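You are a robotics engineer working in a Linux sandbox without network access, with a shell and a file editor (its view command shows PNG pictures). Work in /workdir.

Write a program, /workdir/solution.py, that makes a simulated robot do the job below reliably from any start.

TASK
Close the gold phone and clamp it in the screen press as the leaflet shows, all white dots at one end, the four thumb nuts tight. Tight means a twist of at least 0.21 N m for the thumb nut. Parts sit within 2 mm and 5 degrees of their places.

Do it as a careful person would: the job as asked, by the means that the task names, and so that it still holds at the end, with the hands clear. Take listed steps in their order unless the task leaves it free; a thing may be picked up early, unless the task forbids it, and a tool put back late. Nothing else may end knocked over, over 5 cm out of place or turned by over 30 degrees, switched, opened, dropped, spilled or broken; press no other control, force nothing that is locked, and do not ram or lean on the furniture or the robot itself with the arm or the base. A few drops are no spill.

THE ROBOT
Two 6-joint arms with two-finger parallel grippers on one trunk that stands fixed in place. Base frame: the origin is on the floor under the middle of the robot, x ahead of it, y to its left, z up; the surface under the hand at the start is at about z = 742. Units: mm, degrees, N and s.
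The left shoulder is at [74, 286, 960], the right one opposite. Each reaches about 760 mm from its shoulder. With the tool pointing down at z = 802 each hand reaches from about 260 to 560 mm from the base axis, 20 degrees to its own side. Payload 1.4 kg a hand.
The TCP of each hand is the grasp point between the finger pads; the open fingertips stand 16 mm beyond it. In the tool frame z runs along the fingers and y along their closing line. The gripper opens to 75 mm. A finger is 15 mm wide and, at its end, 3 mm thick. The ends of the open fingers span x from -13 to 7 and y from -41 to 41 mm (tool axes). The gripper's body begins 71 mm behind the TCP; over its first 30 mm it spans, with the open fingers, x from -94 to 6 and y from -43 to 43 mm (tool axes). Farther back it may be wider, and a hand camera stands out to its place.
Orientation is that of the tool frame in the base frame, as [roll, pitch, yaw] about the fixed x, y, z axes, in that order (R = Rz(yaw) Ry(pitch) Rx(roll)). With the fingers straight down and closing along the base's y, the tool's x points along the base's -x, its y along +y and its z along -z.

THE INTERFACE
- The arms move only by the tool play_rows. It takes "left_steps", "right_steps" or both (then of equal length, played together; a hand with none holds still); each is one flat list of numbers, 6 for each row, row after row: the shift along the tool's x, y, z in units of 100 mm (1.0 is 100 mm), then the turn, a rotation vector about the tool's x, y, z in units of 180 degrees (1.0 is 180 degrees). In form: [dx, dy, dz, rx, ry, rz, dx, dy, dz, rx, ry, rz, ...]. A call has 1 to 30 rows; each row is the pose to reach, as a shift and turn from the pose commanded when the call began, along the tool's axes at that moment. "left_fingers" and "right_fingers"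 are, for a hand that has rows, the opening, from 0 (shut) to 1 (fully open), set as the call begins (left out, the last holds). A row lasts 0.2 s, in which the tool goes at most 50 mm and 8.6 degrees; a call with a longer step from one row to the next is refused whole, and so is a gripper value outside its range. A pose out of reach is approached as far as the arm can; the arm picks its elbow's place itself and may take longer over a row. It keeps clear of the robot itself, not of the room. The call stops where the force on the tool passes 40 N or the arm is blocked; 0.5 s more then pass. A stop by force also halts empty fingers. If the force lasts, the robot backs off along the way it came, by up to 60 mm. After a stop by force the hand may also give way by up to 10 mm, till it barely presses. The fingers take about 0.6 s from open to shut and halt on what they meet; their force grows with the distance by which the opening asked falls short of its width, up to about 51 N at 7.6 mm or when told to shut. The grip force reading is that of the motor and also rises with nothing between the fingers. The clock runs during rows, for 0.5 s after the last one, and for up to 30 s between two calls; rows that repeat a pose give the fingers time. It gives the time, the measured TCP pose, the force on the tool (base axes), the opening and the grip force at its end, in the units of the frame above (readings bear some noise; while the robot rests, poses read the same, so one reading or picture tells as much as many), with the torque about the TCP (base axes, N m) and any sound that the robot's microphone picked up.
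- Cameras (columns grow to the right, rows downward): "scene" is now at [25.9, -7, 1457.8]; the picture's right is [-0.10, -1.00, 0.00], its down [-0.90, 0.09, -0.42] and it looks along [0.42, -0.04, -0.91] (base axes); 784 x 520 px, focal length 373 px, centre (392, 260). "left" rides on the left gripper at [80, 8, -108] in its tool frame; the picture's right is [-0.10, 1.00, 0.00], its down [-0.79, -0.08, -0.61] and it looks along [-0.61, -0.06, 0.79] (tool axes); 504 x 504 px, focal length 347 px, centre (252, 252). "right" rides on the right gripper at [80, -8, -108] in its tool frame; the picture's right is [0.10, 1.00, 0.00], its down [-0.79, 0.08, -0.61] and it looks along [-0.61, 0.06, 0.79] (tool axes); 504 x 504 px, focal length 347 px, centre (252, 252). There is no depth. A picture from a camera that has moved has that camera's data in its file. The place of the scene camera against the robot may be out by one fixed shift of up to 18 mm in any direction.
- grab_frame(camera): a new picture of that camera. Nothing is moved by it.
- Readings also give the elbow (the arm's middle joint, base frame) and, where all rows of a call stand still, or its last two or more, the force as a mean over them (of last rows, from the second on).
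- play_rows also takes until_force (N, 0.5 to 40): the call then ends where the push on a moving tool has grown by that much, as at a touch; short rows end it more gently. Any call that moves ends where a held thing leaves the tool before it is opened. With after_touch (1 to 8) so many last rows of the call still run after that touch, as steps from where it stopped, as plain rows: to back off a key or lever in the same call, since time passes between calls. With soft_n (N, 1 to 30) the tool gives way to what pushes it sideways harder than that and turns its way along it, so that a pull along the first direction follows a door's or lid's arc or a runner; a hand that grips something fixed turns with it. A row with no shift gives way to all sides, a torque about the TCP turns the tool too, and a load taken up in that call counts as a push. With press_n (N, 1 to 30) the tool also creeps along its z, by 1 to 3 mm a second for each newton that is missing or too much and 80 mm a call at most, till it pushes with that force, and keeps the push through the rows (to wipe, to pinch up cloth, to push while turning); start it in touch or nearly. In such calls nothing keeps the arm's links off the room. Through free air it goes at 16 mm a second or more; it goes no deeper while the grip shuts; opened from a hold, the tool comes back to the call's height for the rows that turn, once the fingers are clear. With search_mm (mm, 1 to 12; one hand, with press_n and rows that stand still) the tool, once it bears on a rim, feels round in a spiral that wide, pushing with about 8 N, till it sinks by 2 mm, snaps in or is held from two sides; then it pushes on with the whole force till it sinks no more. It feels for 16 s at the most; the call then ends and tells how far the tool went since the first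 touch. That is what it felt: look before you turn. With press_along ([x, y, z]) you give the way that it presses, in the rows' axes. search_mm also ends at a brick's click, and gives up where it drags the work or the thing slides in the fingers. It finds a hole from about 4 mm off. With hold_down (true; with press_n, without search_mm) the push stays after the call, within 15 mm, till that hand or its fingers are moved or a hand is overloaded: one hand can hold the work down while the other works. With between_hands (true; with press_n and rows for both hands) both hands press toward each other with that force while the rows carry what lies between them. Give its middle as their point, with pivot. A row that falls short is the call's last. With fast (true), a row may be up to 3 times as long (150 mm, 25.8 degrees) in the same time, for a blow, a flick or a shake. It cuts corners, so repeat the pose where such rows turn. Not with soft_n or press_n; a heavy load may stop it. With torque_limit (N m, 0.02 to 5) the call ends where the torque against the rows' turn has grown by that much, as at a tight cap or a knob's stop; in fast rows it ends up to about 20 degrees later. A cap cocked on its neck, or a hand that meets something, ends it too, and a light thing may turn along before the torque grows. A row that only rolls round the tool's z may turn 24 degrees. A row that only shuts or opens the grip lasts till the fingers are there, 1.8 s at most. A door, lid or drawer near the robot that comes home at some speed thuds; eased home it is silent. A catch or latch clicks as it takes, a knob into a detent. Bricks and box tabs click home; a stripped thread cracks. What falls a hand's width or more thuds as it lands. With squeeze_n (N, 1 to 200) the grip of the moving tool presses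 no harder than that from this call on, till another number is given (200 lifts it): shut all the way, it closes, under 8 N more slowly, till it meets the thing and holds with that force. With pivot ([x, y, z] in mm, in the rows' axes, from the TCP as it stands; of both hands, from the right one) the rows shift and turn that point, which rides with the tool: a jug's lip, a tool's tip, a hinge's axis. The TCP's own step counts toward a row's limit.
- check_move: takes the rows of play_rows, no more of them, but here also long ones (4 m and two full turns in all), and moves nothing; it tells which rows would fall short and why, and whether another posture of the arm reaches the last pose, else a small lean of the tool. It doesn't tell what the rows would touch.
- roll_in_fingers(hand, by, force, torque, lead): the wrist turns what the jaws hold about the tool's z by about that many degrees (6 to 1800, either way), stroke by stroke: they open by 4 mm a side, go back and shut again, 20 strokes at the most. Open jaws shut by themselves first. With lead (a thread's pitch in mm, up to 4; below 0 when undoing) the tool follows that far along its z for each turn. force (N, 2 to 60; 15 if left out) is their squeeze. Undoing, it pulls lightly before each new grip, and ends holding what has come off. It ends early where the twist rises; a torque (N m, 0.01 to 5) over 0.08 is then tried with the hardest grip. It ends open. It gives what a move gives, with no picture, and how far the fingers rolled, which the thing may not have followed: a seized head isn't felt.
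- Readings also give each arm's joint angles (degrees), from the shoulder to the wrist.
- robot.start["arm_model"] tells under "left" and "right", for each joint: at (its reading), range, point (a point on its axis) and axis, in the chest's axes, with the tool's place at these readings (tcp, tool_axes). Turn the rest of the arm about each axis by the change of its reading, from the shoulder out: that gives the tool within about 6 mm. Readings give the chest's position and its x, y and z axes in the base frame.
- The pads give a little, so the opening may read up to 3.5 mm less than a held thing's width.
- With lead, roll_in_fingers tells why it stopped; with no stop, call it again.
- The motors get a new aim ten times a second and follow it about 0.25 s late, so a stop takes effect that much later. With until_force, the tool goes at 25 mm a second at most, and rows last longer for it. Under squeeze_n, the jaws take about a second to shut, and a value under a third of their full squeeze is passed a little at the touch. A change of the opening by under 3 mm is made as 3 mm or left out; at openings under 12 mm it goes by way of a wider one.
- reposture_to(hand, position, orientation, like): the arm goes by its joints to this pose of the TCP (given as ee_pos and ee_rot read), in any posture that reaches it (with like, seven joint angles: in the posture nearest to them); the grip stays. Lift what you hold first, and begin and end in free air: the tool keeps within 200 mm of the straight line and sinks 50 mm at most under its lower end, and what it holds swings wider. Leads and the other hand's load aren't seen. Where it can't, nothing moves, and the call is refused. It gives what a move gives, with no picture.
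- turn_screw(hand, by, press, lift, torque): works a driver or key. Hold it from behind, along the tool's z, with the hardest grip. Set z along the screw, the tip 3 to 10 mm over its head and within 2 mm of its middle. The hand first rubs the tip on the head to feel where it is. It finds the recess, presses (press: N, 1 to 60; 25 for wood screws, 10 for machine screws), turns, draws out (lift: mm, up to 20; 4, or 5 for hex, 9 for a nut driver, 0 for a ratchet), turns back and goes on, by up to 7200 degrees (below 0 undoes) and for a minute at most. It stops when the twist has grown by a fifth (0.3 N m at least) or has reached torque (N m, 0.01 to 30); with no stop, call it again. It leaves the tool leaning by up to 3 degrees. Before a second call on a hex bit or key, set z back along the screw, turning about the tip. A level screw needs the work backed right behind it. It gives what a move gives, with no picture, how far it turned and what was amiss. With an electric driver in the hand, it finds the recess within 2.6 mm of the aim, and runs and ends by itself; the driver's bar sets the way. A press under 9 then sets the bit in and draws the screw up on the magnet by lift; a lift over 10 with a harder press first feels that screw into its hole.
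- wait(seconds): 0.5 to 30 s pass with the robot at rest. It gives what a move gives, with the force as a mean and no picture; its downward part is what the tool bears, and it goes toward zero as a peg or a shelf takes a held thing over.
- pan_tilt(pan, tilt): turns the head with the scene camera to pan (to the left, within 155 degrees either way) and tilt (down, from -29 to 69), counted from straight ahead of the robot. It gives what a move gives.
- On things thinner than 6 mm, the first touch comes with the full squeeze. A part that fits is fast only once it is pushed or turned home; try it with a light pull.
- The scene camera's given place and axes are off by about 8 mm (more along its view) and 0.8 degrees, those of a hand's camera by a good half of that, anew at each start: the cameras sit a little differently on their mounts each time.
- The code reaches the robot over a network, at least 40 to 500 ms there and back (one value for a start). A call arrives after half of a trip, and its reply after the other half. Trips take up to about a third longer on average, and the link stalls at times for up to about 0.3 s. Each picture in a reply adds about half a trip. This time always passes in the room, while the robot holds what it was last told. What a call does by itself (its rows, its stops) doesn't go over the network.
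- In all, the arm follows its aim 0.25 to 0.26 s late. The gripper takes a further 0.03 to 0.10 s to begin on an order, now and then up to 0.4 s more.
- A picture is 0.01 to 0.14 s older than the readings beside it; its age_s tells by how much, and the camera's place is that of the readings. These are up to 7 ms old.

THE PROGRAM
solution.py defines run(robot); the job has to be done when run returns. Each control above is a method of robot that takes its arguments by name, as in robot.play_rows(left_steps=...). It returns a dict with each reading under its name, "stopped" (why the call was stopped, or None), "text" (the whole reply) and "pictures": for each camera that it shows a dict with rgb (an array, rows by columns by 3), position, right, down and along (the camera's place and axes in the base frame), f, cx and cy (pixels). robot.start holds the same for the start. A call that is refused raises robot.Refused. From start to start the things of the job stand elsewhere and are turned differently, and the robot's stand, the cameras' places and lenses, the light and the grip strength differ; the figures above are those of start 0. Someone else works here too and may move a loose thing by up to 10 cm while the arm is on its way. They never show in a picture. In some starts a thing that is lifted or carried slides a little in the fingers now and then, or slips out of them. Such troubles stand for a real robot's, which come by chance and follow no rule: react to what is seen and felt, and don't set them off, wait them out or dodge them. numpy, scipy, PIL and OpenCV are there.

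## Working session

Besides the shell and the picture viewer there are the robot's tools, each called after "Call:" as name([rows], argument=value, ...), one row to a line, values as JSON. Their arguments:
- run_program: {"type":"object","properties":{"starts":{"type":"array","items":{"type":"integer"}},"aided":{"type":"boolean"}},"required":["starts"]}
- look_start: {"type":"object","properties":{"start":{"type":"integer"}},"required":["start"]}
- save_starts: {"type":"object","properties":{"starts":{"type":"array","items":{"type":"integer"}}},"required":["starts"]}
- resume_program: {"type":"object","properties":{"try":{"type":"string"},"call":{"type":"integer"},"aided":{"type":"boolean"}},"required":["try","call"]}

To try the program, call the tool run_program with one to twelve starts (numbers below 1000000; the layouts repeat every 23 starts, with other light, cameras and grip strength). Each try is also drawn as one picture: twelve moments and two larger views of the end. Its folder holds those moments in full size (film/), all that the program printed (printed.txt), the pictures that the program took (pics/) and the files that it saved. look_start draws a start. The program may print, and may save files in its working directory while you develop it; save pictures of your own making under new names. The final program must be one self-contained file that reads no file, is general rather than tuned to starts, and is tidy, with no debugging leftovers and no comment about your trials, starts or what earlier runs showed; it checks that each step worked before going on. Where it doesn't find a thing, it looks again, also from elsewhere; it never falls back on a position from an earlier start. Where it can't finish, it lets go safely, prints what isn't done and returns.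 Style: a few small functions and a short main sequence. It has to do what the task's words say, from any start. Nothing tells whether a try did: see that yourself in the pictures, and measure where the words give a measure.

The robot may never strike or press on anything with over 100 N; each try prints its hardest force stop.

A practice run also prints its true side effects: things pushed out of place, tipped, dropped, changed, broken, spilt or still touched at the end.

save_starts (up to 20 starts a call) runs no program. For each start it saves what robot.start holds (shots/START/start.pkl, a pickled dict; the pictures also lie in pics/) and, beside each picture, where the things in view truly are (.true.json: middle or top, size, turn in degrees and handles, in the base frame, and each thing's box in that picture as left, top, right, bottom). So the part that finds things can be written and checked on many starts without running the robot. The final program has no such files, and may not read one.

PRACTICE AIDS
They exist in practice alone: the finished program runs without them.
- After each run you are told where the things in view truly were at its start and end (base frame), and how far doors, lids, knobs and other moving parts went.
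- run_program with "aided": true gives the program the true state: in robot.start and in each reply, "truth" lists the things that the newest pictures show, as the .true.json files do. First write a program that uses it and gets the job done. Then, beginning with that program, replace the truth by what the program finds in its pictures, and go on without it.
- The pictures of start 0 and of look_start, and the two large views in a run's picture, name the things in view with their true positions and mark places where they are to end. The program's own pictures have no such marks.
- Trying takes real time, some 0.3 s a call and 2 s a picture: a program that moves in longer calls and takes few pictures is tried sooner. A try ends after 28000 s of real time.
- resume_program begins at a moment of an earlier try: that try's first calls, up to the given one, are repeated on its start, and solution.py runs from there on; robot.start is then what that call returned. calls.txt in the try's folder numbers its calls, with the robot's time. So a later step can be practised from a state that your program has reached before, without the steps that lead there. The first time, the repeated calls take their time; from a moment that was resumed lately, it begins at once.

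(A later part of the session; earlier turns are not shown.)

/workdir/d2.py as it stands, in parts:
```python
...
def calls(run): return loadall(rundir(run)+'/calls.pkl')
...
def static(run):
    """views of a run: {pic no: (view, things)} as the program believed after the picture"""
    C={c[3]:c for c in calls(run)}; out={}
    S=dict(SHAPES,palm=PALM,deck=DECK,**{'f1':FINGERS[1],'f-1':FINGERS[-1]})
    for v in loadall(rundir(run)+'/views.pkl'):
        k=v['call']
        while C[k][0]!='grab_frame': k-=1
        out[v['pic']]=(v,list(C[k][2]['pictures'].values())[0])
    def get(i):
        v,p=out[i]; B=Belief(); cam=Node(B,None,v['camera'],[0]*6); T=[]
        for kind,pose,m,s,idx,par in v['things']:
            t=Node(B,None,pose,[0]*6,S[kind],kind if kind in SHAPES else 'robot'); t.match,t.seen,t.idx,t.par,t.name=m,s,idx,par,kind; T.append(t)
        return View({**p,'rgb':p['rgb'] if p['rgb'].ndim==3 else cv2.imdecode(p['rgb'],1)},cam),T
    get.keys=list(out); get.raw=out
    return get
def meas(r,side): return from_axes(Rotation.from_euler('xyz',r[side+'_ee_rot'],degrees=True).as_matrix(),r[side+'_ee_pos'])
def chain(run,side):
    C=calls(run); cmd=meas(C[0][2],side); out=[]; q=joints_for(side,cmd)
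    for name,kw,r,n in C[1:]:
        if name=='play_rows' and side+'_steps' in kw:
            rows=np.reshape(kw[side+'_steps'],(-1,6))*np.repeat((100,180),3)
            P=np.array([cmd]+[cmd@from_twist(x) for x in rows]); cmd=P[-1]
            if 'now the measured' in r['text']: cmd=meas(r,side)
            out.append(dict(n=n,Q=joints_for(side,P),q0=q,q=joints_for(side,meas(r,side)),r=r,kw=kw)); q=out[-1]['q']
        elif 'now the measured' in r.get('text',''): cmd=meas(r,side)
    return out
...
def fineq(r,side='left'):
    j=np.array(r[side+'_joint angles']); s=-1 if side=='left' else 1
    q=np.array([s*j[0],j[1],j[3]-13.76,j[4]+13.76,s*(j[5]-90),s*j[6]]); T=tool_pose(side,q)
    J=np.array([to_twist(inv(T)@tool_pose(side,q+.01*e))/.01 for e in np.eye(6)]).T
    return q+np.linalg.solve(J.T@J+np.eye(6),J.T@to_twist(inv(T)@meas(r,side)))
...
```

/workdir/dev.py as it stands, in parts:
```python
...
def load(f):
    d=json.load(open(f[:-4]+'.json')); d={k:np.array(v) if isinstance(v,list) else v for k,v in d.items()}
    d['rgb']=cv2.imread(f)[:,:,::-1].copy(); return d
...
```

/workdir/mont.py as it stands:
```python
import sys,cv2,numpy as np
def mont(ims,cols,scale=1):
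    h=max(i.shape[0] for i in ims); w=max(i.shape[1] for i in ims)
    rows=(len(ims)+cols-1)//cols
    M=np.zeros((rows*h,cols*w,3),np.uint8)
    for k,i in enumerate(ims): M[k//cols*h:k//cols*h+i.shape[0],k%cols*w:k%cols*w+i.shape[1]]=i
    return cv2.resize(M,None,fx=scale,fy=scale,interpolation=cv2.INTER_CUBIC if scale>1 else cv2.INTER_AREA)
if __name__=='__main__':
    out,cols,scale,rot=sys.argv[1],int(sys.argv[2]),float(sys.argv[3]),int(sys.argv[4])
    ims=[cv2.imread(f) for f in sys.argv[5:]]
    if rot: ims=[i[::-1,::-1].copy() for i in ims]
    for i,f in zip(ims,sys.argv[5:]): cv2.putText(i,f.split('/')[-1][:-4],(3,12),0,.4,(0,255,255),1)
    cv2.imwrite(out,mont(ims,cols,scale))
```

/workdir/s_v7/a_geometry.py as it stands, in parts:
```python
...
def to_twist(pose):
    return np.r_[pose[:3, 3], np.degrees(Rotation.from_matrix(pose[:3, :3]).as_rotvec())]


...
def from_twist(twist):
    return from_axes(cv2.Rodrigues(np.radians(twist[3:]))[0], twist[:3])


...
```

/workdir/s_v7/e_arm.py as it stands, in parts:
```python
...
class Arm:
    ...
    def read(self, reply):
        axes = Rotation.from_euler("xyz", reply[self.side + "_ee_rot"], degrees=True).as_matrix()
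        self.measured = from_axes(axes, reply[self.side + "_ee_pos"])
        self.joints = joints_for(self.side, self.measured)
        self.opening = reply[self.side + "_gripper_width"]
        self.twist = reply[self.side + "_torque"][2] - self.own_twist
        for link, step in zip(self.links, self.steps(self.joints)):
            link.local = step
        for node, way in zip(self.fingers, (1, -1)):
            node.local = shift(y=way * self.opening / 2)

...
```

```bash
cd /workdir && grep -v "steer" runs/043_start70/log.txt | awk -F'[][ ]' '$2>=375' | cut -c1-210 | head -90; grep -n "JOINT_LOW\|JOINT_HIGH" s/*.py | head
```

```text
[377 613s]   pic 86 robot:0.61/41 robot:0.87/37 base:0.88/115 plate:0.78/234
[377 613s]   misfit plate [-0.21 -0.31  1.3  -0.15  0.28 -0.1 ] 0.78
[380 617s]   pic 87 robot:0.86/44 robot:0.93/48 base:0.91/112 plate:0.85/254
[380 617s]   misfit plate [ 0.59  0.13  0.25 -0.18  0.02 -0.08] 0.85
[380 617s] MARK plate
[380 617s] plan nut left direct off -5 az 135 lean 24 0.01 0.26 0.57 [ 17.   9. 139.  21.  21.  66.] [ 0. 56. 47. 52. -3. -3.]
[381 619s] vantage 0.08 320.00 0.00 100.00 0.00
[381 619s] route 6.00 0.00 5.22 [ 5.22 70.37]
[383 622s]   pic 88 mat:0.95/15 robot:0.91/40 robot:0.86/40 base:0.95/60 plate:0.94/26 nut:1.00/79
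[383 622s] route 0.00 0.00 5.92 [70.52  5.92]
[385 625s]   pic 89 mat:1.00/11 robot:0.92/40 robot:0.91/40 base:0.73/93 plate:0.58/47 nut:0.97/73
[390 634s]   pick miss [ 0.95  0.19  0.37 -0.48  0.    0.07]
[391 636s]   grip nut 28.00 27.20
[392 636s]   pic 90 mat:1.00/9 robot:0.78/34 robot:0.90/33 base:0.76/60 nut:0.90/62
[392 636s]   held [ 1.28 -0.06  0.07 -0.44  0.54  0.36] 0.90
[393 638s] route 15.00 1.30 5.11 [ 5.11 32.5 ]
[395 642s]   pic 91 mat:0.74/10 robot:0.75/46 robot:0.82/45 base:0.34/9 plate:0.91/90 nut:0.85/63
[397 645s]   pic 92 mat:0.75/9 robot:0.89/46 robot:0.75/45 base:0.39/7 plate:0.88/87 nut:0.85/63
[414 668s]   pic 93 mat:0.79/9 robot:0.88/46 robot:0.79/45 plate:0.86/84 nut:0.81/63
[414 668s]   misfit nut [-0.14 -0.23  0.65 -0.26 -0.02 -0.07] 0.81
[417 672s]   pic 94 mat:0.77/10 robot:0.85/52 robot:0.75/52 plate:0.89/93 nut:0.89/74
[417 672s]   misfit nut [ 0.24 -0.6   0.85 -0.46  0.12 -0.05] 0.89
[417 672s] MARK nut
[417 672s] strokes 0.10 left 19 32.00
[418 673s] route 3.00 0.70 15.25 [15.25 24.65]
[420 677s]   pic 95 mat:0.69/6 robot:0.93/53 robot:0.84/53 plate:0.90/56 nut:0.86/75
[432 699s] stroke 135.00 135.73 25.20 0.01 [-1.28 -1.55 -1.18 -0.3   0.83 -0.27] true yaw -135 z 797 [790.0, 805.0] plate [533.0, 276.0] 169 [777.0, 805.0]
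[434 705s] stroke 135.00 271.55 25.20 -0.02 [ 0.25 -1.03 -0.5   0.04  0.52 -0.18] true yaw 89 z 797 [789.0, 804.0] plate [533.0, 276.0] 169 [777.0, 805.0]
[435 707s] TEXT left hand out of reach, approached as far as the arm can: row 1 (row 1: the arm can't take that pose from this posture; short by 0.0 mm and 3.0 degrees)
[435 707s] TROUBLE the left arm: out of reach
[435 707s] MARK trouble
[438 712s] strokes 0.10 left 19 32.00
[439 713s] route 6.00 0.70 -3.34 [-3.34 24.65]
[441 718s]   pic 96 mat:0.62/6 robot:0.68/53 robot:0.86/53 plate:0.87/72 nut:0.87/71
[453 738s] stroke 135.00 406.74 25.20 0.08 [-45.77  -8.5   -9.15  -1.    15.98   0.31] true yaw -48 z 796 [789.0, 804.0] plate [534.0, 276.0] 170 [777.0, 805.0]
[466 761s] stroke 135.00 542.25 25.60 0.08 [-52.24 -13.16  -5.91  -1.54  17.28   0.82] true yaw -172 z 796 [789.0, 804.0] plate [534.0, 277.0] 170 [777.0, 805.0]
[479 783s] stroke 135.00 677.48 25.20 0.03 [-45.14  -8.11  -9.15  -0.87  15.27   0.25] true yaw 88 z 796 [788.0, 803.0] plate [534.0, 276.0] 170 [777.0, 805.0]
[492 806s] stroke 135.00 812.80 25.20 0.10 [-51.02 -10.3   -7.63  -1.22  17.26   0.63] true yaw -47 z 795 [788.0, 803.0] plate [534.0, 277.0] 170 [777.0, 805.0]
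[505 829s] STOPPED stopped in row 1 (left hand): the held thing left the tool; the commanded pose is now the measured one
[505 829s] stroke 135.00 812.80 0.00 -0.14 [ -41.35   30.98   -5.01    3.71   -2.67 -135.16] true yaw -63 z 795 [788.0, 803.0] plate [534.0, 276.0] 169 [777.0, 805.0]
[505 829s] TROUBLE the left arm: stopped in row 1 (left hand): the held thing left the tool; the commanded pose is now the measured one
[505 829s] MARK trouble
[508 833s] route 15.00 0.00 6.16 [ 6.16 22.86]
[512 840s]   pic 97 mat:1.00/16 base:0.91/57 plate:0.92/93 nut:0.94/25 nut:0.96/26 nut:0.94/26 nut:0.94/25
[512 840s]   pic 97 mat:1.00/16 base:0.91/57 plate:0.92/93 nut:0.94/25 nut:0.96/26 nut:0.94/26 nut:0.94/25
[512 840s] strokes 0.11 left 19 32.00
[513 842s] route 15.00 1.90 23.75 [23.75 24.66]
[515 846s]   pic 98 mat:0.66/6 robot:0.92/53 robot:0.81/53 plate:0.91/54 nut:0.94/75
[525 864s] stroke 135.00 948.43 25.20 -0.05 [ 1.31 -2.09  1.16 -0.44  0.32 -0.37] true yaw -180 z 795 [787.0, 802.0] plate [534.0, 276.0] 170 [777.0, 805.0]
[526 866s] TEXT left hand out of reach, approached as far as the arm can: row 1 (row 1: the arm can't take that pose from this posture; short by 0.0 mm and 3.0 degrees)
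[526 866s] TROUBLE the left arm: out of reach
[526 866s] MARK trouble
[529 870s] route 6.00 0.00 -8.17 [-8.17 22.75]
[533 878s]   pic 99 mat:1.00/16 base:0.91/57 plate:0.92/92 nut:0.94/26 nut:0.95/26 nut:0.95/26 nut:0.93/25
[533 878s]   pic 99 mat:1.00/16 base:0.91/57 plate:0.92/92 nut:0.94/26 nut:0.95/26 nut:0.95/26 nut:0.93/25
[533 878s] strokes 0.11 left 19 32.00
[534 880s] route 10.00 0.70 5.90 [ 5.9  24.66]
[536 884s]   pic 100 mat:0.62/6 robot:0.69/53 robot:0.85/53 plate:0.86/68 nut:0.91/72
[548 904s] stroke 135.00 1084.36 25.60 0.09 [-55.49 -10.01  -3.77  -0.99  18.96   1.51] true yaw 45 z 794 [787.0, 802.0] plate [534.0, 276.0] 170 [777.0, 805.0]
[561 928s] STOPPED stopped in row 9 (left hand): the held thing left the tool; the commanded pose is now the measured one
[561 928s] stroke 135.00 1084.36 0.00 -0.14 [-21.36 -14.22  -3.13  -0.7    9.08  -0.1 ] true yaw -32 z 794 [787.0, 802.0] plate [534.0, 276.0] 169 [775.0, 810.0]
[561 928s] TROUBLE the left arm: stopped in row 9 (left hand): the held thing left the tool; the commanded pose is now the measured one
[561 928s] MARK trouble
[564 932s] route 6.00 0.00 6.81 [ 6.81 22.79]
[568 940s] MARK end
s/a_geometry.py:94:JOINT_LOW = np.array([-135.0, -80.0, 20.0, -70.0, -84.0, -115.0])
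s/a_geometry.py:95:JOINT_HIGH = np.array([135.0, 112.0, 155.0, 98.0, 84.0, 115.0])
s/e_arm.py:103:        poses = tool_pose(self.side, np.clip(path, JOINT_LOW - 3, JOINT_HIGH + 2))
s/g_plan.py:87:    margin = np.minimum(joints - JOINT_LOW, JOINT_HIGH - joints)
s/g_plan.py:98:    if (joints > JOINT_LOW - 1).all() and (joints < JOINT_HIGH + 1).all():
s/g_plan.py:123:    paths = np.clip(paths, JOINT_LOW - 2, JOINT_HIGH + 1)
s/j_nuts.py:52:        arm.follow(np.clip(path, JOINT_LOW, JOINT_HIGH), 60, swing + 1, **arm.fingers_to(0, 20))
```

```bash
cd /workdir && cat s/a_geometry.py | sed -n 60,130p; sed -n 1,125p s/g_plan.py
```

```text
    pose[:3, :3] = axes
    return pose


def from_twist(twist):
    return from_axes(cv2.Rodrigues(np.radians(twist[3:]))[0], twist[:3])


def heading(pose):
    return np.degrees(np.arctan2(pose[1, 0], pose[0, 0]))


def tilt(pose):
    return np.degrees(np.arccos(min(1.0, pose[2, 2])))


def bearing_of(side, points):
    x, y, _ = np.moveaxis(points - np.array(SHOULDER[side]), -1, 0)
    return np.degrees(np.arctan2(y, x))


def levelled(pose, height):
    return shift(*pose[:2, 3], height) @ turn(Z, heading(pose))


def combinations(*choices):
    return np.array(list(itertools.product(*choices)), float).T


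# ---------------------------------------------------------------- arm kinematics

SHOULDER = {"left": (60.0, 300.0, 960.0), "right": (60.0, -300.0, 960.0)}
CRANK, UPPER_ARM, FOREARM, WRIST, TOOL = 20.0, 264.0, 252.24, 74.0, (44.0, 0.0, 166.3)
AXES = (Z, Y, Y, Y, X, Z)
JOINT_LOW = np.array([-135.0, -80.0, 20.0, -70.0, -84.0, -115.0])
JOINT_HIGH = np.array([135.0, 112.0, 155.0, 98.0, 84.0, 115.0])


def link_steps(side, joints, forearm=FOREARM):
    """The steps from frame to frame: shoulder, six joints, tool."""
    offsets = ((0, 0, 0), (CRANK, 0, 0), (0, 0, UPPER_ARM), (0, 0, forearm), (0, 0, WRIST), (0, 0, 0))
    moving = [shift(*offsets[k]) @ turn(AXES[k], joints[..., k]) for k in range(6)]
    return [shift(*SHOULDER[side]), *moving, shift(*TOOL)]


def chained(steps):
    return list(itertools.accumulate(steps, np.matmul))


def tool_pose(side, joints):
    return chained(link_steps(side, joints))[-1]


def joints_for(side, pose, least_bend=0.0):
    """Joint angles for a tool pose; where the arm is too short, it points at it."""
    x, y, z = np.moveaxis(pose[..., :3, 3] - pose[..., :3, :3] @ TOOL - SHOULDER[side], -1, 0)
    bearing = np.arctan2(y, x)
    hand = turn(Z, -np.degrees(bearing)) @ pose
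    pitch = np.arctan2(hand[..., 0, 2], hand[..., 2, 2]) % (2 * np.pi)
    out, up = np.hypot(x, y) - CRANK - WRIST * np.sin(pitch), z - WRIST * np.cos(pitch)
    bend = np.arccos(np.clip((out ** 2 + up ** 2 - UPPER_ARM ** 2 - FOREARM ** 2) / (2 * UPPER_ARM * FOREARM), -1, 1))
    bend = np.maximum(bend, np.radians(least_bend))
    rise = np.arctan2(out, up) - np.arctan2(FOREARM * np.sin(bend), UPPER_ARM + FOREARM * np.cos(bend))
    swing, roll = -np.arcsin(np.clip(hand[..., 1, 2], -1, 1)), np.arctan2(hand[..., 1, 0], hand[..., 1, 1])
    return np.degrees(np.stack([bearing, rise, bend, pitch - rise - bend, swing, roll], -1))


# ---------------------------------------------------------------- planning

FINGER_BALLS = np.array([(4, 1, 13, 3), (-3, 1, 13, 3), (3, 2, 3, 4), (-9, 2, 3, 4), (1, 4, -10, 6), (-19, 4, -10, 6),
                         (-2, 8, -28, 10), (-32, 10, -28, 11), (-5, 12, -50, 15), (-40, 12, -50, 15),
                         (-78, 5, -55, 17)], float)
HAND_BALLS = np.array([*[(x, y, -80, 23) for x in (-12, -76) for y in (-27, 27)], (-44, 0, -115, 36),
                       (88, 0, -120, 24), (45, 0, -100, 15)], float)
ARM_BALLS = {3: np.array([(-30, 0, z, 45) for z in (60, 130, 200)], float),
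             4: np.array([(0, 0, 0, 50), (0, 0, 74, 42), (-62, 0, 74, 45), (-50, 0, 25, 40)], float)}
TIP_HEIGHT = {"screen": -0.7, "plate": 8.0, "nut": 4.0}
ROUND_WIDTH = {"plate": 27.5, "nut": 28.0}
DECK_SPACE = ((-200, -440, 800), (160, 440, 900))
WALL, LIFT, TIPPING_HEIGHT, MOST_FOLD, DETOUR, AWKWARD = -319.0, 32.0, 52.0, 204.0, 1.5, 3.0


def block(pose, low, high):
    """An obstacle box, as the pose that maps the room into it and its half size."""
    low, high = np.array(low, float), np.array(high, float)
    return inv(pose @ shift(*(low + high) / 2)), (high - low) / 2


def balls(frames, opening, load=None):
    """Centres and radii of the balls that cover an arm and the part in its hand."""
    hand = [(FINGER_BALLS + (0, opening / 2, 0, 0)) * (1, way, 1, 1) for way in (1, -1)] + [HAND_BALLS]
    if load:
        hand.append(np.c_[apply(inv(load.parent.pose) @ load.pose, load.shape.grid(5, 3, 2)), np.full(15, 3)])
    groups = {**ARM_BALLS, 7: np.vstack(hand)}
    return (np.concatenate([apply(frames[link], group[:, :3]) for link, group in groups.items()], -2),
            np.concatenate([group[:, 3] for group in groups.values()]))


def in_phone(bench, part):
    return part.kind in ("board", "battery") and (np.abs(apply(inv(bench.phone.pose), part.pose[:3, 3])) < (60, 27, 6)).all()


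def part_blocks(bench, skip, roomy):
    """The press and the loose parts. `roomy` fills the space between the studs."""
    base = bench.base.pose
    blocks = [block(base, (-90, -61, 0), (90, 61, STUD_TOP if roomy else 8)),
              *[block(base @ shift(*stud), (-4, -4, 0), (4, 4, STUD_TOP - 8)) for stud in STUDS],
              *[block(base @ shift(*corner * (57, 24)), (-10, -10, 0), (10, 10, GUIDE_TOP)) for corner in CORNERS
                if skip and skip.kind in ("pad", "phone")]]
    blocks += [block(bench.rails.pose, rail.corners.min(0), rail.corners.max(0)) for rail in bench.rails.shape.solids]
    if skip and in_phone(bench, skip):
        blocks += [block(bench.phone.pose @ turn(Z, angle), low, (80, 45, 6))
                   for angle in (0.0, 180.0) for low in ((63.7, -45, 0), (-80, 30.7, 0))]
    for part in bench.parts[1:]:
        if part is not skip and (part.parent is bench.room or part.kind in ROUND_WIDTH):
            corners = np.vstack([solid.corners for solid in part.shape.solids])
            bodies = [solid.corners for solid in part.shape.solids[:2]] if part.kind == "plate" else [corners]
            blocks += [block(part.pose, body.min(0) - (0, 0, 10), body.max(0) - (0, 0, 2.5)) for body in bodies]
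    return blocks


def obstacles(bench, arm, skip=None, roomy=False):
    """Bench, wall, leaflet, the robot's deck and shoulder, the other arm and the parts."""
    mat, other = bench.mat.pose, arm.other
    centres, radii = balls(other.frames(np.array(PARKED[other.side])), FULL_OPENING)
    return [block(mat, (-205, -330, -99), (500, 900, -7)), block(mat, (-205, 300, -9), (200, 900, 25)),
            block(mat, (-900, -600, -99), (900, WALL, 900)),
            block(mat @ shift(x=180) @ turn(Y, 27), (0, -330, 0), (200, 900, 300)),
            block(np.eye(4), *DECK_SPACE), block(shift(*SHOULDER[arm.side]), (-50, -50, -60), (50, 50, 100)),
            block(np.eye(4), (centres - radii[:, None]).min(0), (centres + radii[:, None]).max(0)),
            *part_blocks(bench, skip, roomy)]


def clearance(blocks, centres, radii):
    least = np.full(centres.shape[:-2], np.inf)
    for into, half in blocks:
        beyond = np.abs(apply(into, centres)) - half
        distance = norm(np.maximum(beyond, 0), axis=-1) + np.minimum(beyond.max(-1), 0)
        least = np.minimum(least, (distance - radii).min(-1))
    return least


def elbow_room(arm, blocks, joints, opening, load=None):
    """An arm's clearance. The robot itself keeps off its deck by the bare readings, so these count too."""
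    as_read = clearance([block(np.eye(4), *DECK_SPACE)], *balls(chained(link_steps(arm.side, joints)), opening))
    return np.minimum(clearance(blocks, *balls(arm.frames(joints), opening, load)), as_read - 5)


def strain(arm, blocks, poses, opening, wanted_gap=6.0):
    """How awkward each tool pose is; infinite where the arm cannot be there."""
    joints = arm.solve(poses, 3)
    margin = np.minimum(joints - JOINT_LOW, JOINT_HIGH - joints)
    cost = (np.maximum(0, 1 - margin / (8, 8, 8, 8, 30, 8)) ** 2).sum(-1) + (joints[..., 4] / 70) ** 2
    cost += (np.maximum(0, 55 - joints[..., 2]) / 45) ** 2 + (arm.lost_reach(joints) / 5) ** 2
    gap, possible = np.full(cost.shape, -1.0), (margin > 0).all(-1)
    gap[possible] = elbow_room(arm, blocks, joints[possible], opening)
    return np.where(gap > 0, cost + 2 * np.maximum(0, 1 - gap / wanted_gap) ** 2, np.inf)


def raised(arm, pose, height):
    """Joint angles over a pose; where the arm is too short for that, it swings up from the shoulder."""
    joints = arm.solve(shift(z=height) @ pose)
    if (joints > JOINT_LOW - 1).all() and (joints < JOINT_HIGH + 1).all():
        return joints
    reach = norm(pose[:2, 3] - SHOULDER[arm.side][:2]) - CRANK
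    return arm.solve(pose) - (0, np.degrees(height / reach), 0, 0, 0, 0)


def vantage(bench, arm, pose):
    """Joint angles, on the way to a pose, at which the hand's camera has a good view of what is there."""
    azimuth, lean, distance, short = combinations(range(0, 360, 20), range(-12, 37, 12), (70, 100, 135, 170), (0, 50, 100))
    poses = shift(*pose[:3, 3]) @ turn(Z, azimuth) @ turn(Y, 180 - lean) @ shift(short, 0, -distance)
    over_deck = np.maximum(0, 230 - (poses @ arm.camera.local)[:, 0, 3])
    cost = (strain(arm, obstacles(bench, arm, roomy=True), poses, arm.opening, 30) + over_deck / 30 + short / 70
            + np.abs(lean) / 50 + np.abs(distance - 100) / 200 + norm(poses[:, :3, 1] - pose[:3, 1], axis=1) / 2)
    dev_log("vantage", cost.min(), azimuth[cost.argmin()], lean[cost.argmin()], distance[cost.argmin()], short[cost.argmin()])  #DEV
    return arm.solve(poses[cost.argmin()]) if np.isfinite(cost.min()) else raised(arm, pose, LIFT)


def route(bench, arm, goal, load=None, wanted_gap=22.0):
    """Joint angles that lead to a goal, with the hand lifted and drawn in as far as the obstacles need."""
    share = np.linspace(0, 1, 25)
    rise, fold, ramp, delay = combinations((0, 3, 6, 10, 15, 22, 32, 45), (0, 0.7, 1.3, 1.9), (0.17, 0.5), (0, 0.15))
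    ahead = np.clip((share - delay[:, None]) / (1 - 2 * delay[:, None]), 0, 1)
    bulge = np.minimum(1, np.minimum(share, 1 - share) / ramp[:, None]) * rise[:, None]
    lift = np.outer(fold, (0, 0, 1, -1, 0, 0)) + (0, -1, 0, 1, 0, 0)
    paths = arm.joints + ahead[..., None] * (goal - arm.joints) + bulge[..., None] * lift[:, None]
    paths = np.clip(paths, JOINT_LOW - 2, JOINT_HIGH + 1)
    paths[..., 3] = np.minimum(paths[..., 3], MOST_FOLD - paths[..., 2])
    gap = elbow_room(arm, obstacles(bench, arm, load, roomy=True), paths, arm.opening, load)
```

```bash
cd /workdir && cat > t47.py <<'EOF'
from d2 import *
run,side,a,b=sys.argv[1],sys.argv[2],int(sys.argv[3]),int(sys.argv[4])
for c in chain(run,side):
    if a<=c['n']<=b: print(c['n'],len(c['Q'])-1,'aim0',c['Q'][1].round(1),'aim',c['Q'][-1].round(1),'q',c['q'].round(1),c['r'][side+'_gripper_width'])
for name,kw,r,n in calls(run):
    if a<=n<=b and name not in ('play_rows','grab_frame'): print(n,name,kw,r[side+'_ee_pos'],r[side+'_ee_rot'],r[side+'_joint angles'],r['text'][:100].replace('\n',' '))
EOF
python3 t47.py 043_start70 left 428 455 2>&1 | tail -40; python3 - <<'EOF'
import pickle
s=pickle.load(open('/workdir/shots/0/start.pkl','rb'))
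print([j['range'] for j in s['arm_model']['left']['joints']] if 'joints' in s['arm_model']['left'] else s['arm_model']['left'])
EOF
```

```text
428 3 aim0 [ -5.6  65.5  27.9  73.5 -30.7 -68.8] aim [ -5.6  65.1  28.5  73.7 -30.8 -68.8] q [ -5.5  65.8  29.2  73.1 -31.  -68.8] 42.4
429 3 aim0 [ -5.6  64.9  28.7  73.2 -30.8 -68.8] aim [ -5.6  64.8  29.   72.5 -30.8 -68.8] q [ -5.5  65.6  29.4  72.8 -31.  -68.8] 42.4
430 3 aim0 [ -5.5  64.6  29.1  72.5 -30.7 -68.8] aim [ -5.5  64.4  29.2  72.6 -30.5 -68.8] q [ -5.5  65.4  29.7  72.5 -30.8 -68.7] 42.4
431 3 aim0 [ -5.5  64.3  29.3  72.8 -30.9 -68.8] aim [ -5.5  64.1  29.5  73.  -31.5 -68.8] q [ -5.5  64.7  30.4  72.6 -30.9 -68.8] 42.4
432 13 aim0 [ -5.5  64.1  29.5  73.  -31.5 -68.8] aim [ 6.7 72.1 19.6 82.5 30.6 74.3] q [ 6.6 69.7 21.2 79.6 30.  73.7] 25.2
433 8 aim0 [ 6.7 72.1 19.6 82.5 30.6 74.3] aim [ -5.8  68.8  22.9  77.9 -31.7 -69.3] q [ -5.5  67.2  24.9  76.5 -31.  -68.6] 42.4
434 7 aim0 [ -5.8  68.8  22.9  77.9 -31.7 -69.3] aim [ 6.4 71.5 19.6 82.3 30.3 74.1] q [ 6.4 69.1 21.4 79.6 30.  73.7] 25.2
435 8 aim0 [ 6.4 71.5 19.6 82.3 30.3 74.1] aim [ -5.8  68.8  23.   77.8 -31.7 -69.3] q [ 6.3 69.2 20.9 79.7 29.9 73.6] 42.4
437 5 aim0 [ -5.8  68.8  23.   77.8 -31.7 -69.3] aim [ -5.8  68.3  22.2  78.8 -31.5 -69.3] q [ 6.3 64.4 33.3 72.3 30.2 73.6] 48.4
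438 3 aim0 [ -6.4  79.9   0.   90.2 -32.2 -69.8] aim [ -6.4  78.1   0.   92.  -32.2 -69.9] q [ 6.2 60.4 39.8 67.6 30.1 73.7] 48.4
439 1 aim0 [ -6.4  78.1   0.   92.  -32.2 -69.9] aim [ -6.4  78.1   0.   92.  -32.2 -69.9] q [ 6.3 60.1 39.9 67.2 29.9 73.7] 42.4
440 18 aim0 [ -7.1  79.5   0.   93.  -33.1 -70.5] aim [  2.4  80.4   0.  131.2   7.5 160.8] q [ -5.7  59.6  36.9  69.4 -30.9 -68.8] 42.4
442 4 aim0 [  1.7  82.1   0.  128.3   9.3 161.2] aim [  2.5  83.1   0.  126.4  10.6 162.8] q [ -5.9  63.3  36.1  69.2 -31.3 -69.4] 42.4
443 3 aim0 [  2.2  83.2   0.  126.7  10.1 162.2] aim [  1.8  83.5   0.  127.    9.5 161.4] q [ -6.   60.2  42.3  63.6 -31.7 -69.4] 42.4
444 3 aim0 [  1.6  83.5   0.  127.5   8.9 160.9] aim [  1.3  83.6   0.  128.2   8.2 160.2] q [ -5.8  57.9  47.1  59.2 -31.7 -68.7] 42.4
445 3 aim0 [  1.2  83.7   0.  128.5   7.5 159.9] aim [  1.1  83.8   0.  129.    6.7 159.6] q [ -6.   56.1  50.8  55.4 -31.7 -68.4] 42.4
446 3 aim0 [  1.   83.9   0.  129.7   6.5 159.1] aim [  0.9  84.    0.  130.6   6.3 158.5] q [ -6.2  54.5  54.2  52.  -32.4 -68.4] 42.4
447 3 aim0 [  0.8  84.1   0.  131.2   6.1 158.2] aim [  0.7  84.2   0.  131.8   5.8 157.8] q [ -6.4  53.2  57.3  48.6 -33.2 -68.3] 42.4
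448 3 aim0 [  0.4  84.3   0.  131.5   5.8 157.5] aim [  0.1  84.4   0.  131.1   5.9 157.2] q [ -6.3  51.8  60.3  45.5 -33.2 -68.3] 42.4
449 3 aim0 [  0.1  84.5   0.  131.8   4.9 156.6] aim [  0.1  84.6   0.  132.7   3.6 155.9] q [ -6.5  50.3  63.5  41.9 -33.2 -68.3] 42.4
450 3 aim0 [ -0.   84.7   0.  133.4   3.5 155.3] aim [ -0.3  84.8   0.  134.2   3.4 154.6] q [ -6.5  49.3  66.   38.8 -33.5 -68.4] 42.4
451 3 aim0 [ -0.3  84.9   0.  134.8   3.3 154.3] aim [ -0.4  85.    0.  135.6   3.1 153.9] q [ -6.7  48.6  68.   36.  -34.5 -68.5] 42.4
452 3 aim0 [ -0.5  85.1   0.  135.2   3.1 153.7] aim [ -0.8  85.3   0.  134.8   3.1 153.5] q [ -6.6  47.9  69.7  34.  -34.5 -68.5] 42.4
453 8 aim0 [ -0.8  85.3   0.  134.8   3.1 153.5] aim [ -9.4  64.6  44.3  41.9 -34.9 -70.9] q [10.4 66.6 31.7 72.7 43.  79.2] 25.2
454 8 aim0 [ -9.4  64.6  44.3  41.9 -34.9 -70.9] aim [  2.6  83.    0.  126.5  10.5 162.8] q [ -6.4  63.   36.7  69.3 -31.2 -69.4] 42.4
455 5 aim0 [  2.   84.1   0.  125.   10.5 162.7] aim [  2.4  83.1   0.  126.1  10.6 162.9] q [ -6.1  62.5  37.7  68.3 -31.3 -68.9] 42.4
436 wait {'seconds': 0.5} [610.9, 314.2, 816.0] [177.9, 31.4, 109.4] [-6.3, 69.1, 0.0, 34.9, 65.8, 60.1, -73.6] time_s: 708.4 left_ee_pos: [610.9, 314.2, 816.0] left_ee_rot: [177.9, 31.4, 109.4] left_wrist_force:
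{'at': [45.2, 18.83, 0.0, 86.19, 74.17, 90.68, 44.81], 'range': [[-148.0, 173.0], [-88.0, 118.0], [0.0, 0.0], [2.0, 175.0], [-88.0, 88.0], [2.0, 178.0], [-118.0, 118.0]], 'point': [[60.0, 300.0, -40.9], [74.1, 285.8, 0.0], [74.1, 285.8, 0.0], [134.1, 225.3, 249.9], [311.8, 46.4, 244.3], [340.4, 17.6, 170.9], [313.2, 45.6, 135.0]], 'axis': [[0.0, 0.0, -1.0], [0.7095, 0.7047, 0.0], [0.0, 0.0, 0.0], [0.7095, 0.7047, 0.0], [0.7095, 0.7047, 0.0], [0.7046, -0.7095, 0.0141], [-0.0184, 0.0016, 0.9998]], 'slides': [False, False, False, False, False, False, False], 'tcp': [271.6, 45.7, 3.2], 'tool_axes': [[-0.9998, 0.0067, -0.0185], [0.0067, 1.0, -0.0015], [0.0184, -0.0016, -0.9998]]}
```

```bash
cd /workdir && grep -h "TEXT.*out of reach" runs/0{2[7-9],3?,4?}_start*/log.txt -H | cut -c1-260; grep -h "strokes" runs/04[3]_start*/log.txt runs/038_start*/log.txt | awk '$6>12{print $4,$5,$6,$7}' | sort | uniq -c
```

```text
runs/027_start0/log.txt:[427 870s] TEXT right hand out of reach, approached as far as the arm can: row 14 (row 14: the arm would meet the robot's body; short by 4.0 mm and 1.0 degrees)
runs/027_start11/log.txt:[1086 1627s] TEXT left hand out of reach, approached as far as the arm can: row 1 (row 1: the arm can't take that pose from this posture; short by 0.0 mm and 3.0 degrees)
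runs/028_start12/log.txt:[372 524s] TEXT right hand out of reach, approached as far as the arm can: row 8 (row 8: the arm would meet the robot's body; short by 4.0 mm and 0.0 degrees)
runs/028_start12/log.txt:[379 534s] TEXT right hand out of reach, approached as far as the arm can: row 4 (row 4: the arm would meet the robot's body; short by 14.0 mm and 2.0 degrees)
runs/028_start12/log.txt:[386 545s] TEXT right hand out of reach, approached as far as the arm can: row 4 (row 4: the arm would meet the robot's body; short by 11.0 mm and 1.0 degrees)
runs/028_start12/log.txt:[393 555s] TEXT right hand out of reach, approached as far as the arm can: row 4 (row 4: the arm would meet the robot's body; short by 10.0 mm and 1.0 degrees)
runs/028_start12/log.txt:[400 565s] TEXT right hand out of reach, approached as far as the arm can: row 3 (row 3: the arm would meet the robot's body; short by 5.0 mm and 1.0 degrees)
runs/028_start12/log.txt:[407 577s] TEXT right hand out of reach, approached as far as the arm can: row 8 (row 8: the arm would meet the robot's body; short by 14.0 mm and 1.0 degrees)
runs/028_start12/log.txt:[414 587s] TEXT right hand out of reach, approached as far as the arm can: row 4 (row 4: the arm would meet the robot's body; short by 14.0 mm and 2.0 degrees)
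runs/028_start12/log.txt:[421 598s] TEXT right hand out of reach, approached as far as the arm can: row 4 (row 4: the arm would meet the robot's body; short by 12.0 mm and 1.0 degrees)
runs/028_start12/log.txt:[428 608s] TEXT right hand out of reach, approached as far as the arm can: row 4 (row 4: the arm would meet the robot's body; short by 11.0 mm and 1.0 degrees)
runs/028_start12/log.txt:[435 618s] TEXT right hand out of reach, approached as far as the arm can: row 4 (row 4: the arm would meet the robot's body; short by 12.0 mm and 1.0 degrees)
runs/028_start8/log.txt:[507 927s] TEXT left hand out of reach, approached as far as the arm can: row 5 (row 5: the arm would meet the robot's body; short by 6.0 mm and 1.0 degrees)
runs/028_start8/log.txt:[514 937s] TEXT left hand out of reach, approached as far as the arm can: row 5 (row 5: the arm would meet the robot's body; short by 12.0 mm and 2.0 degrees)
runs/028_start8/log.txt:[521 947s] TEXT left hand out of reach, approached as far as the arm can: row 5 (row 5: the arm would meet the robot's body; short by 11.0 mm and 2.0 degrees)
runs/028_start8/log.txt:[528 957s] TEXT left hand out of reach, approached as far as the arm can: row 5 (row 5: the arm would meet the robot's body; short by 12.0 mm and 2.0 degrees)
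runs/028_start8/log.txt:[535 967s] TEXT left hand out of reach, approached as far as the arm can: row 5 (row 5: the arm would meet the robot's body; short by 10.0 mm and 2.0 degrees)
runs/028_start8/log.txt:[542 977s] TEXT left hand out of reach, approached as far as the arm can: row 4 (row 4: the arm would meet the robot's body; short by 4.0 mm and 1.0 degrees)
runs/028_start8/log.txt:[549 987s] TEXT left hand out of reach, approached as far as the arm can: row 4 (row 4: the arm would meet the robot's body; short by 4.0 mm and 1.0 degrees)
runs/028_start8/log.txt:[556 997s] TEXT left hand out of reach, approached as far as the arm can: row 5 (row 5: the arm would meet the robot's body; short by 10.0 mm and 2.0 degrees)
runs/028_start8/log.txt:[563 1007s] TEXT left hand out of reach, approached as far as the arm can: row 5 (row 5: the arm would meet the robot's body; short by 10.0 mm and 2.0 degrees)
runs/028_start8/log.txt:[570 1017s] TEXT left hand out of reach, approached as far as the arm can: row 4 (row 4: the arm would meet the robot's body; short by 4.0 mm and 1.0 degrees)
runs/031_start34/log.txt:[956 1474s] TEXT left hand out of reach, approached as far as the arm can: row 1 (row 1: the arm can't take that pose from this posture; short by 0.0 mm and 3.0 degrees)
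runs/031_start34/log.txt:[973 1499s] TEXT left hand out of reach, approached as far as the arm can: row 1 (row 1: the arm can't take that pose from this posture; short by 0.0 mm and 3.0 degrees)
runs/031_start34/log.txt:[1058 1601s] TEXT left hand out of reach, approached as far as the arm can: row 1 (row 1: the arm can't take that pose from this posture; short by 0.0 mm and 4.0 degrees)
runs/031_start34/log.txt:[1076 1623s] TEXT left hand out of reach, approached as far as the arm can: row 1 (row 1: the arm can't take that pose from this posture; short by 0.0 mm and 3.0 degrees)
runs/031_start34/log.txt:[1109 1663s] TEXT left hand out of reach, approached as far as the arm can: row 1 (row 1: the arm can't take that pose from this posture; short by 0.0 mm and 3.0 degrees)
runs/031_start34/log.txt:[1155 1719s] TEXT left hand out of reach, approached as far as the arm can: row 1 (row 1: the arm can't take that pose from this posture; short by 0.0 mm and 4.0 degrees)
runs/038_start63/log.txt:[929 1445s] TEXT left hand out of reach, approached as far as the arm can: row 1 (row 1: the arm can't take that pose from this posture; short by 0.0 mm and 3.0 degrees)
runs/043_start70/log.txt:[435 707s] TEXT left hand out of reach, approached as far as the arm can: row 1 (row 1: the arm can't take that pose from this posture; short by 0.0 mm and 3.0 degrees)
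runs/043_start70/log.txt:[526 866s] TEXT left hand out of reach, approached as far as the arm can: row 1 (row 1: the arm can't take that pose from this posture; short by 0.0 mm and 3.0 degrees)
     40 0.04 left 31 8.00
      2 0.04 right 31 8.00
      1 0.05 left 25 16.00
      3 0.05 left 25 8.00
      9 0.05 left 31 8.00
      1 0.05 right 25 8.00
      6 0.06 left 25 16.00
      2 0.06 left 25 8.00
      1 0.06 left 31 8.00
     18 0.07 left 17 8.00
      1 0.07 left 25 16.00
      2 0.08 left 17 16.00
      3 0.08 left 17 8.00
      1 0.08 left 19 16.00
      4 0.08 left 19 24.00
      1 0.09 left 13 8.00
      1 0.09 left 17 16.00
      3 0.09 left 17 24.00
      4 0.09 left 19 24.00
      1 0.09 left 19 32.00
     48 0.10 left 13 8.00
      2 0.10 left 17 32.00
      3 0.10 left 19 32.00
     13 0.11 left 13 16.00
      3 0.11 left 19 32.00
     10 0.12 left 13 24.00
      3 0.13 left 13 24.00
      1 0.13 left 13 32.00
      2 0.14 left 13 32.00
      1 0.16 left 13 32.00
```

```bash
cd /workdir && for x in "027_start11 1085 1086" "031_start34 955 956" "031_start34 1057 1058" "038_start63 928 929" "043_start70 525 526"; do set -- $x; python3 t47.py $1 left $2 $3 2>&1 | tail -3; done; python3 - <<'EOF'
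import sys; sys.path.insert(0,'/workdir')
from d2 import *
for name,kw,r,n in calls('043_start70'):
    if n in (433,435): print(n,{k:(np.round(np.reshape(v,(-1,6))*np.repeat((100,180),3),1) if 'steps' in k else v) for k,v in kw.items()}); print(r['text'])
EOF
```

```text
1085 1 aim0 [-25.2  52.1  54.1  58.2  -4.7 -14. ] aim [-25.2  52.1  54.1  58.2  -4.7 -14. ] q [-25.2  52.3  54.1  58.3  -5.5 -16.9] 25.8
1086 5 aim0 [-25.2  52.1  54.1  58.2  -4.7 -14. ] aim [-25.1  49.5  50.   64.6  -5.5 -16.8] q [-25.3  52.2  54.1  58.3  -5.7 -17.6] 41.8
955 1 aim0 [-18.2  57.4  44.8  59.5 -17.3 -41.8] aim [-18.2  57.4  44.8  59.5 -17.3 -41.8] q [-18.4  58.   43.9  60.6 -18.2 -44.7] 25.2
956 5 aim0 [-18.2  57.4  44.8  59.5 -17.3 -41.8] aim [-18.3  55.6  39.2  67.  -18.2 -44.6] q [-18.5  58.   43.9  60.7 -18.5 -45.4] 42.1
1057 1 aim0 [-17.4  52.5  36.1  70.6 -14.2 -35.8] aim [-17.4  52.5  36.1  70.6 -14.2 -35.8] q [-18.   57.2  45.8  58.6 -15.8 -40. ] 25.4
1058 5 aim0 [-17.4  52.5  36.1  70.6 -14.2 -35.8] aim [-17.5  54.8  22.9  81.7 -15.1 -38.9] q [-18.1  57.1  46.   58.4 -16.2 -41. ] 42.2
928 1 aim0 [-15.4  55.9  47.6  78.9  -5.9 -99.5] aim [-15.4  55.9  47.6  78.9  -5.9 -99.5] q [ -15.4   55.8   47.9   79.2   -5.8 -102.8] 25.3
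929 5 aim0 [-15.4  55.9  47.6  78.9  -5.9 -99.5] aim [ -15.4   53.3   43.5   85.5   -5.8 -102.8] q [ -15.3   55.7   48.1   79.2   -5.8 -103. ] 42.3
525 7 aim0 [ -5.6  66.2  25.5  75.2 -30.2 -69.2] aim [ 6.5 72.  19.6 81.7 30.3 73.6] q [ 6.4 69.2 22.4 78.4 29.4 73. ] 25.2
526 7 aim0 [ 6.5 72.  19.6 81.7 30.3 73.6] aim [ -5.8  69.2  22.9  77.8 -31.8 -69.6] q [ 6.2 69.5 21.5 78.8 29.4 72.9] 42.4
433 {'left_steps': array([[   0. ,    0. ,    0. ,    0. ,   -0. ,   -0. ],
       [ -15.4,   13.6,  -16.4,  -10.1,    0.4,   -8.2],
       [ -18.9,    9.2,  -17.9,  -16.5,   -0.9,  -18.3],
       [ -20.8,    6.4,  -17.4,  -28.3,   -1.8,  -37.7],
       [ -23.5,    4.4,  -16.4,  -39.9,   -2.7,  -57. ],
       [ -20.6,    1.4,   -7.2,  -50.8,   -1.8,  -76.7],
       [ -23.5,    1.7,   -5.7,  -62.4,   -2.3,  -95.8],
       [ -25.9,    3.4,   -4.3,  -73.8,   -2.8, -114.8]]), 'fast': True, 'left_fingers': 0.56, 'squeeze_n': 200.0}
time_s: 701.6
left_ee_pos: [609.4, 298.2, 817.2]
left_ee_rot: [-179.9, 32.9, -113.6]
left_wrist_force: [4.2, 0.4, 0.0]
left_torque: [0.02, 0.1, -0.03]
left_gripper_width: 42.4
left_finger_force: 0.1
left_joint angles: [5.5, 67.2, 0.0, 38.7, 62.6, 121.1, 68.6]
left_elbow: [322.0, 275.1, 1062.1]
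right_ee_pos: [214.9, -233.1, 1023.6]
right_ee_rot: [-179.6, 12.2, -156.2]
right_wrist_force: [-0.4, 0.4, 0.5]
right_torque: [0.0, -0.04, -0.01]
right_gripper_width: 75.2
right_finger_force: 0.0
right_joint angles: [23.8, -23.0, 0.0, 111.9, 78.8, 90.4, 0.0]
right_elbow: [-15.9, -333.0, 1202.8]
left joints allow a turn about the tool's z of: [10.0, -40.0]
chest position: [-0.0, -0.1, 960.0]
chest axes: [[1.0, 0.0, 0.0], [0.0, 1.0, 0.0], [0.0, 0.0, 1.0]]
head pan, tilt: [10.0, 55.0]
435 {'left_steps': array([[   0. ,    0. ,    0. ,    0. ,    0. ,   -0. ],
       [ -12.7,   12. ,  -14. ,   -9.5,    0.3,   -8.6],
       [ -14. ,    7.6,  -13.8,  -15.8,   -0.9,  -18.8],
       [ -15.9,    4.8,  -13.4,  -27.6,   -1.6,  -38.2],
       [ -18.6,    2.8,  -12.4,  -39.2,   -2.2,  -57.5],
       [ -15.8,   -0.3,   -3.2,  -50.2,   -1.2,  -77.1],
       [ -18.7,    0. ,   -1.7,  -61.9,   -1.5,  -96.2],
       [ -21. ,    1.7,   -0.4,  -73.4,   -1.9, -115.2]]), 'fast': True, 'left_fingers': 0.56, 'squeeze_n': 200.0}
time_s: 707.1
left_ee_pos: [610.9, 314.2, 816.0]
left_ee_rot: [177.9, 31.4, 109.4]
left_wrist_force: [-3.1, 0.2, 0.6]
left_torque: [-0.03, -0.04, -0.02]
left_gripper_width: 42.4
left_finger_force: 0.1
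left_joint angles: [-6.3, 69.1, 0.0, 34.9, 65.8, 60.1, -73.6]
left_elbow: [325.1, 328.9, 1054.1]
left hand out of reach, approached as far as the arm can: row 1 (row 1: the arm can't take that pose from this posture; short by 0.0 mm and 3.0 degrees)
right_ee_pos: [214.9, -233.0, 1023.6]
right_ee_rot: [-179.6, 12.2, -156.2]
right_wrist_force: [0.5, 0.5, -0.3]
right_torque: [-0.02, -0.04, 0.01]
right_gripper_width: 75.2
right_finger_force: 0.1
right_joint angles: [23.8, -23.0, 0.0, 111.9, 78.9, 90.4, 0.0]
right_elbow: [-15.9, -333.9, 1203.2]
left joints allow a turn about the tool's z of: [40.0, -10.0]
chest position: [-0.0, -0.1, 960.0]
chest axes: [[1.0, 0.0, 0.0], [0.0, 1.0, 0.0], [0.0, 0.0, 1.0]]
head pan, tilt: [10.0, 55.0]
```

```bash
cd /workdir && cat > t48.py <<'EOF'
from d2 import *
for run,n0 in (('043_start70',435),('043_start70',526),('031_start34',1058),('031_start34',1155),('031_start34',956),('038_start63',929),('027_start11',1086)):
    C={c[3]:c for c in calls(run)}; side='left'
    last=lambda n: from_twist((np.reshape(C[n][1][side+'_steps'],(-1,6))*np.repeat((100,180),3))[-1])
    # old aim from chain since last reset
    cmd=meas(C[0][2],side)
    for n in range(1,n0):
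        name,kw,r,_=C[n]
        if side+'_steps' in kw: cmd=cmd@last(n)
        if 'now the measured' in r.get('text','') or 'out of reach' in r.get('text',''): cmd=meas(r,side)
    m0,m1=meas(C[n0-1][2],side),meas(C[n0][2],side)
    d=lambda a,b: np.r_[b[:3,3]-a[:3,3],to_twist(b@inv(a))[3:]].round(1)
    print(run,n0,'aim-meas0',d(m0,cmd),'meas1-meas0',d(m0,m1))
    acc=np.eye(4)
    for n in range(n0+1,n0+6):
        if side+'_steps' in C[n][1]:
            acc=acc@last(n); print('   ',n,'implied cmd - meas0',d(m0,meas(C[n][2],side)@inv(acc)))
EOF
python3 t48.py 2>&1 | tail -50
```

```text
043_start70 435 aim-meas0 [ -9.6  -1.5 -14.3  -0.6   3.1  -0.3] meas1-meas0 [ 1.  -0.6  1.1  0.1 -0.2  0. ]
    437 implied cmd - meas0 [ -9.7  -2.8 -19.1  -0.2  -0.3  -0. ]
    438 implied cmd - meas0 [ -1.   -0.9 -24.2   0.3  -1.8  -0.1]
    439 implied cmd - meas0 [  1.6   0.8 -21.4   0.7  -2.5  -0. ]
    440 implied cmd - meas0 [-15.7  -1.3 -10.2  -0.2   0.5  -0.1]
043_start70 526 aim-meas0 [ -8.7  -2.6 -12.6  -1.1   2.9  -0.5] meas1-meas0 [ 1.3 -1.2  1.2  0.1 -0.2 -0.1]
    528 implied cmd - meas0 [ -9.2  -1.2 -17.1  -0.1  -0.2   0. ]
    529 implied cmd - meas0 [ -1.8  -0.6 -25.5   0.3  -1.5  -0.1]
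    530 implied cmd - meas0 [-10.2  -2.7  -5.4  -0.   -0.7  -0.2]
031_start34 1058 aim-meas0 [-0.5  0.4  1.2  0.1 -0.1 -3.1] meas1-meas0 [ 0.2 -0.7 -0.2 -0.  -0.3  0.9]
    1060 implied cmd - meas0 [ -3.6   1.5 -11.8   0.4   0.9   1. ]
    1061 implied cmd - meas0 [ -5.    1.3 -15.2   0.5   1.2   1. ]
    1062 implied cmd - meas0 [ -4.6   1.2 -11.1   0.5   1.2   1. ]
    1063 implied cmd - meas0 [ 1.7  0.5  6.5 -0.7 -0.7  0.6]
031_start34 1155 aim-meas0 [-0.3 -0.7  1.1  0.   0.3 -2.7] meas1-meas0 [ 0.1  0.2 -0.4  0.1  0.   0.2]
    1157 implied cmd - meas0 [-6.1  2.8 -7.4  0.7  1.3  0.2]
    1158 implied cmd - meas0 [-6.6  2.6 -7.5  0.8  1.4  0.2]
    1159 implied cmd - meas0 [-5.2  2.4 -4.9  0.7  1.3  0.2]
    1160 implied cmd - meas0 [-2.6  0.5  7.   0.   0.1  0.2]
031_start34 956 aim-meas0 [-0.1  0.2  0.9  0.   0.1 -2.7] meas1-meas0 [-0.4 -0.9 -0.5  0.  -0.1  0.5]
    958 implied cmd - meas0 [ -2.3   0.8 -10.3   0.3   0.9   0.6]
    959 implied cmd - meas0 [ -4.4   2.1 -15.8   0.6   1.2   0.7]
    960 implied cmd - meas0 [ 0.5  4.1  1.1  0.6 -0.1  0.6]
038_start63 929 aim-meas0 [ 0.2 -0.3  0.9 -0.1 -0.2 -3.3] meas1-meas0 [ 0.   0.6  0.  -0.  -0.   0.3]
    931 implied cmd - meas0 [ 0.4 -0.3 -8.6  0.1  0.3  0.2]
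    932 implied cmd - meas0 [ -2.6   1.3 -12.    0.3   1.1   0.2]
    933 implied cmd - meas0 [ -1.7   0.9 -10.4   0.3   0.9   0.2]
    934 implied cmd - meas0 [ 0.8 -0.7 -8.3  0.1  0.2 -0.1]
027_start11 1086 aim-meas0 [-0.  -0.7  1.7 -0.  -0.  -3.1] meas1-meas0 [-0.1 -0.6  0.2 -0.  -0.1  0.6]
    1088 implied cmd - meas0 [ -3.7   2.  -13.    0.6   1.    0.4]
    1089 implied cmd - meas0 [ -3.3   1.4 -12.1   0.8   1.2   0.3]
    1090 implied cmd - meas0 [ -3.2   1.5 -12.1   0.8   1.2   0.1]
    1091 implied cmd - meas0 [-0.3  0.2  5.8 -0.4 -0.2 -0.2]
```

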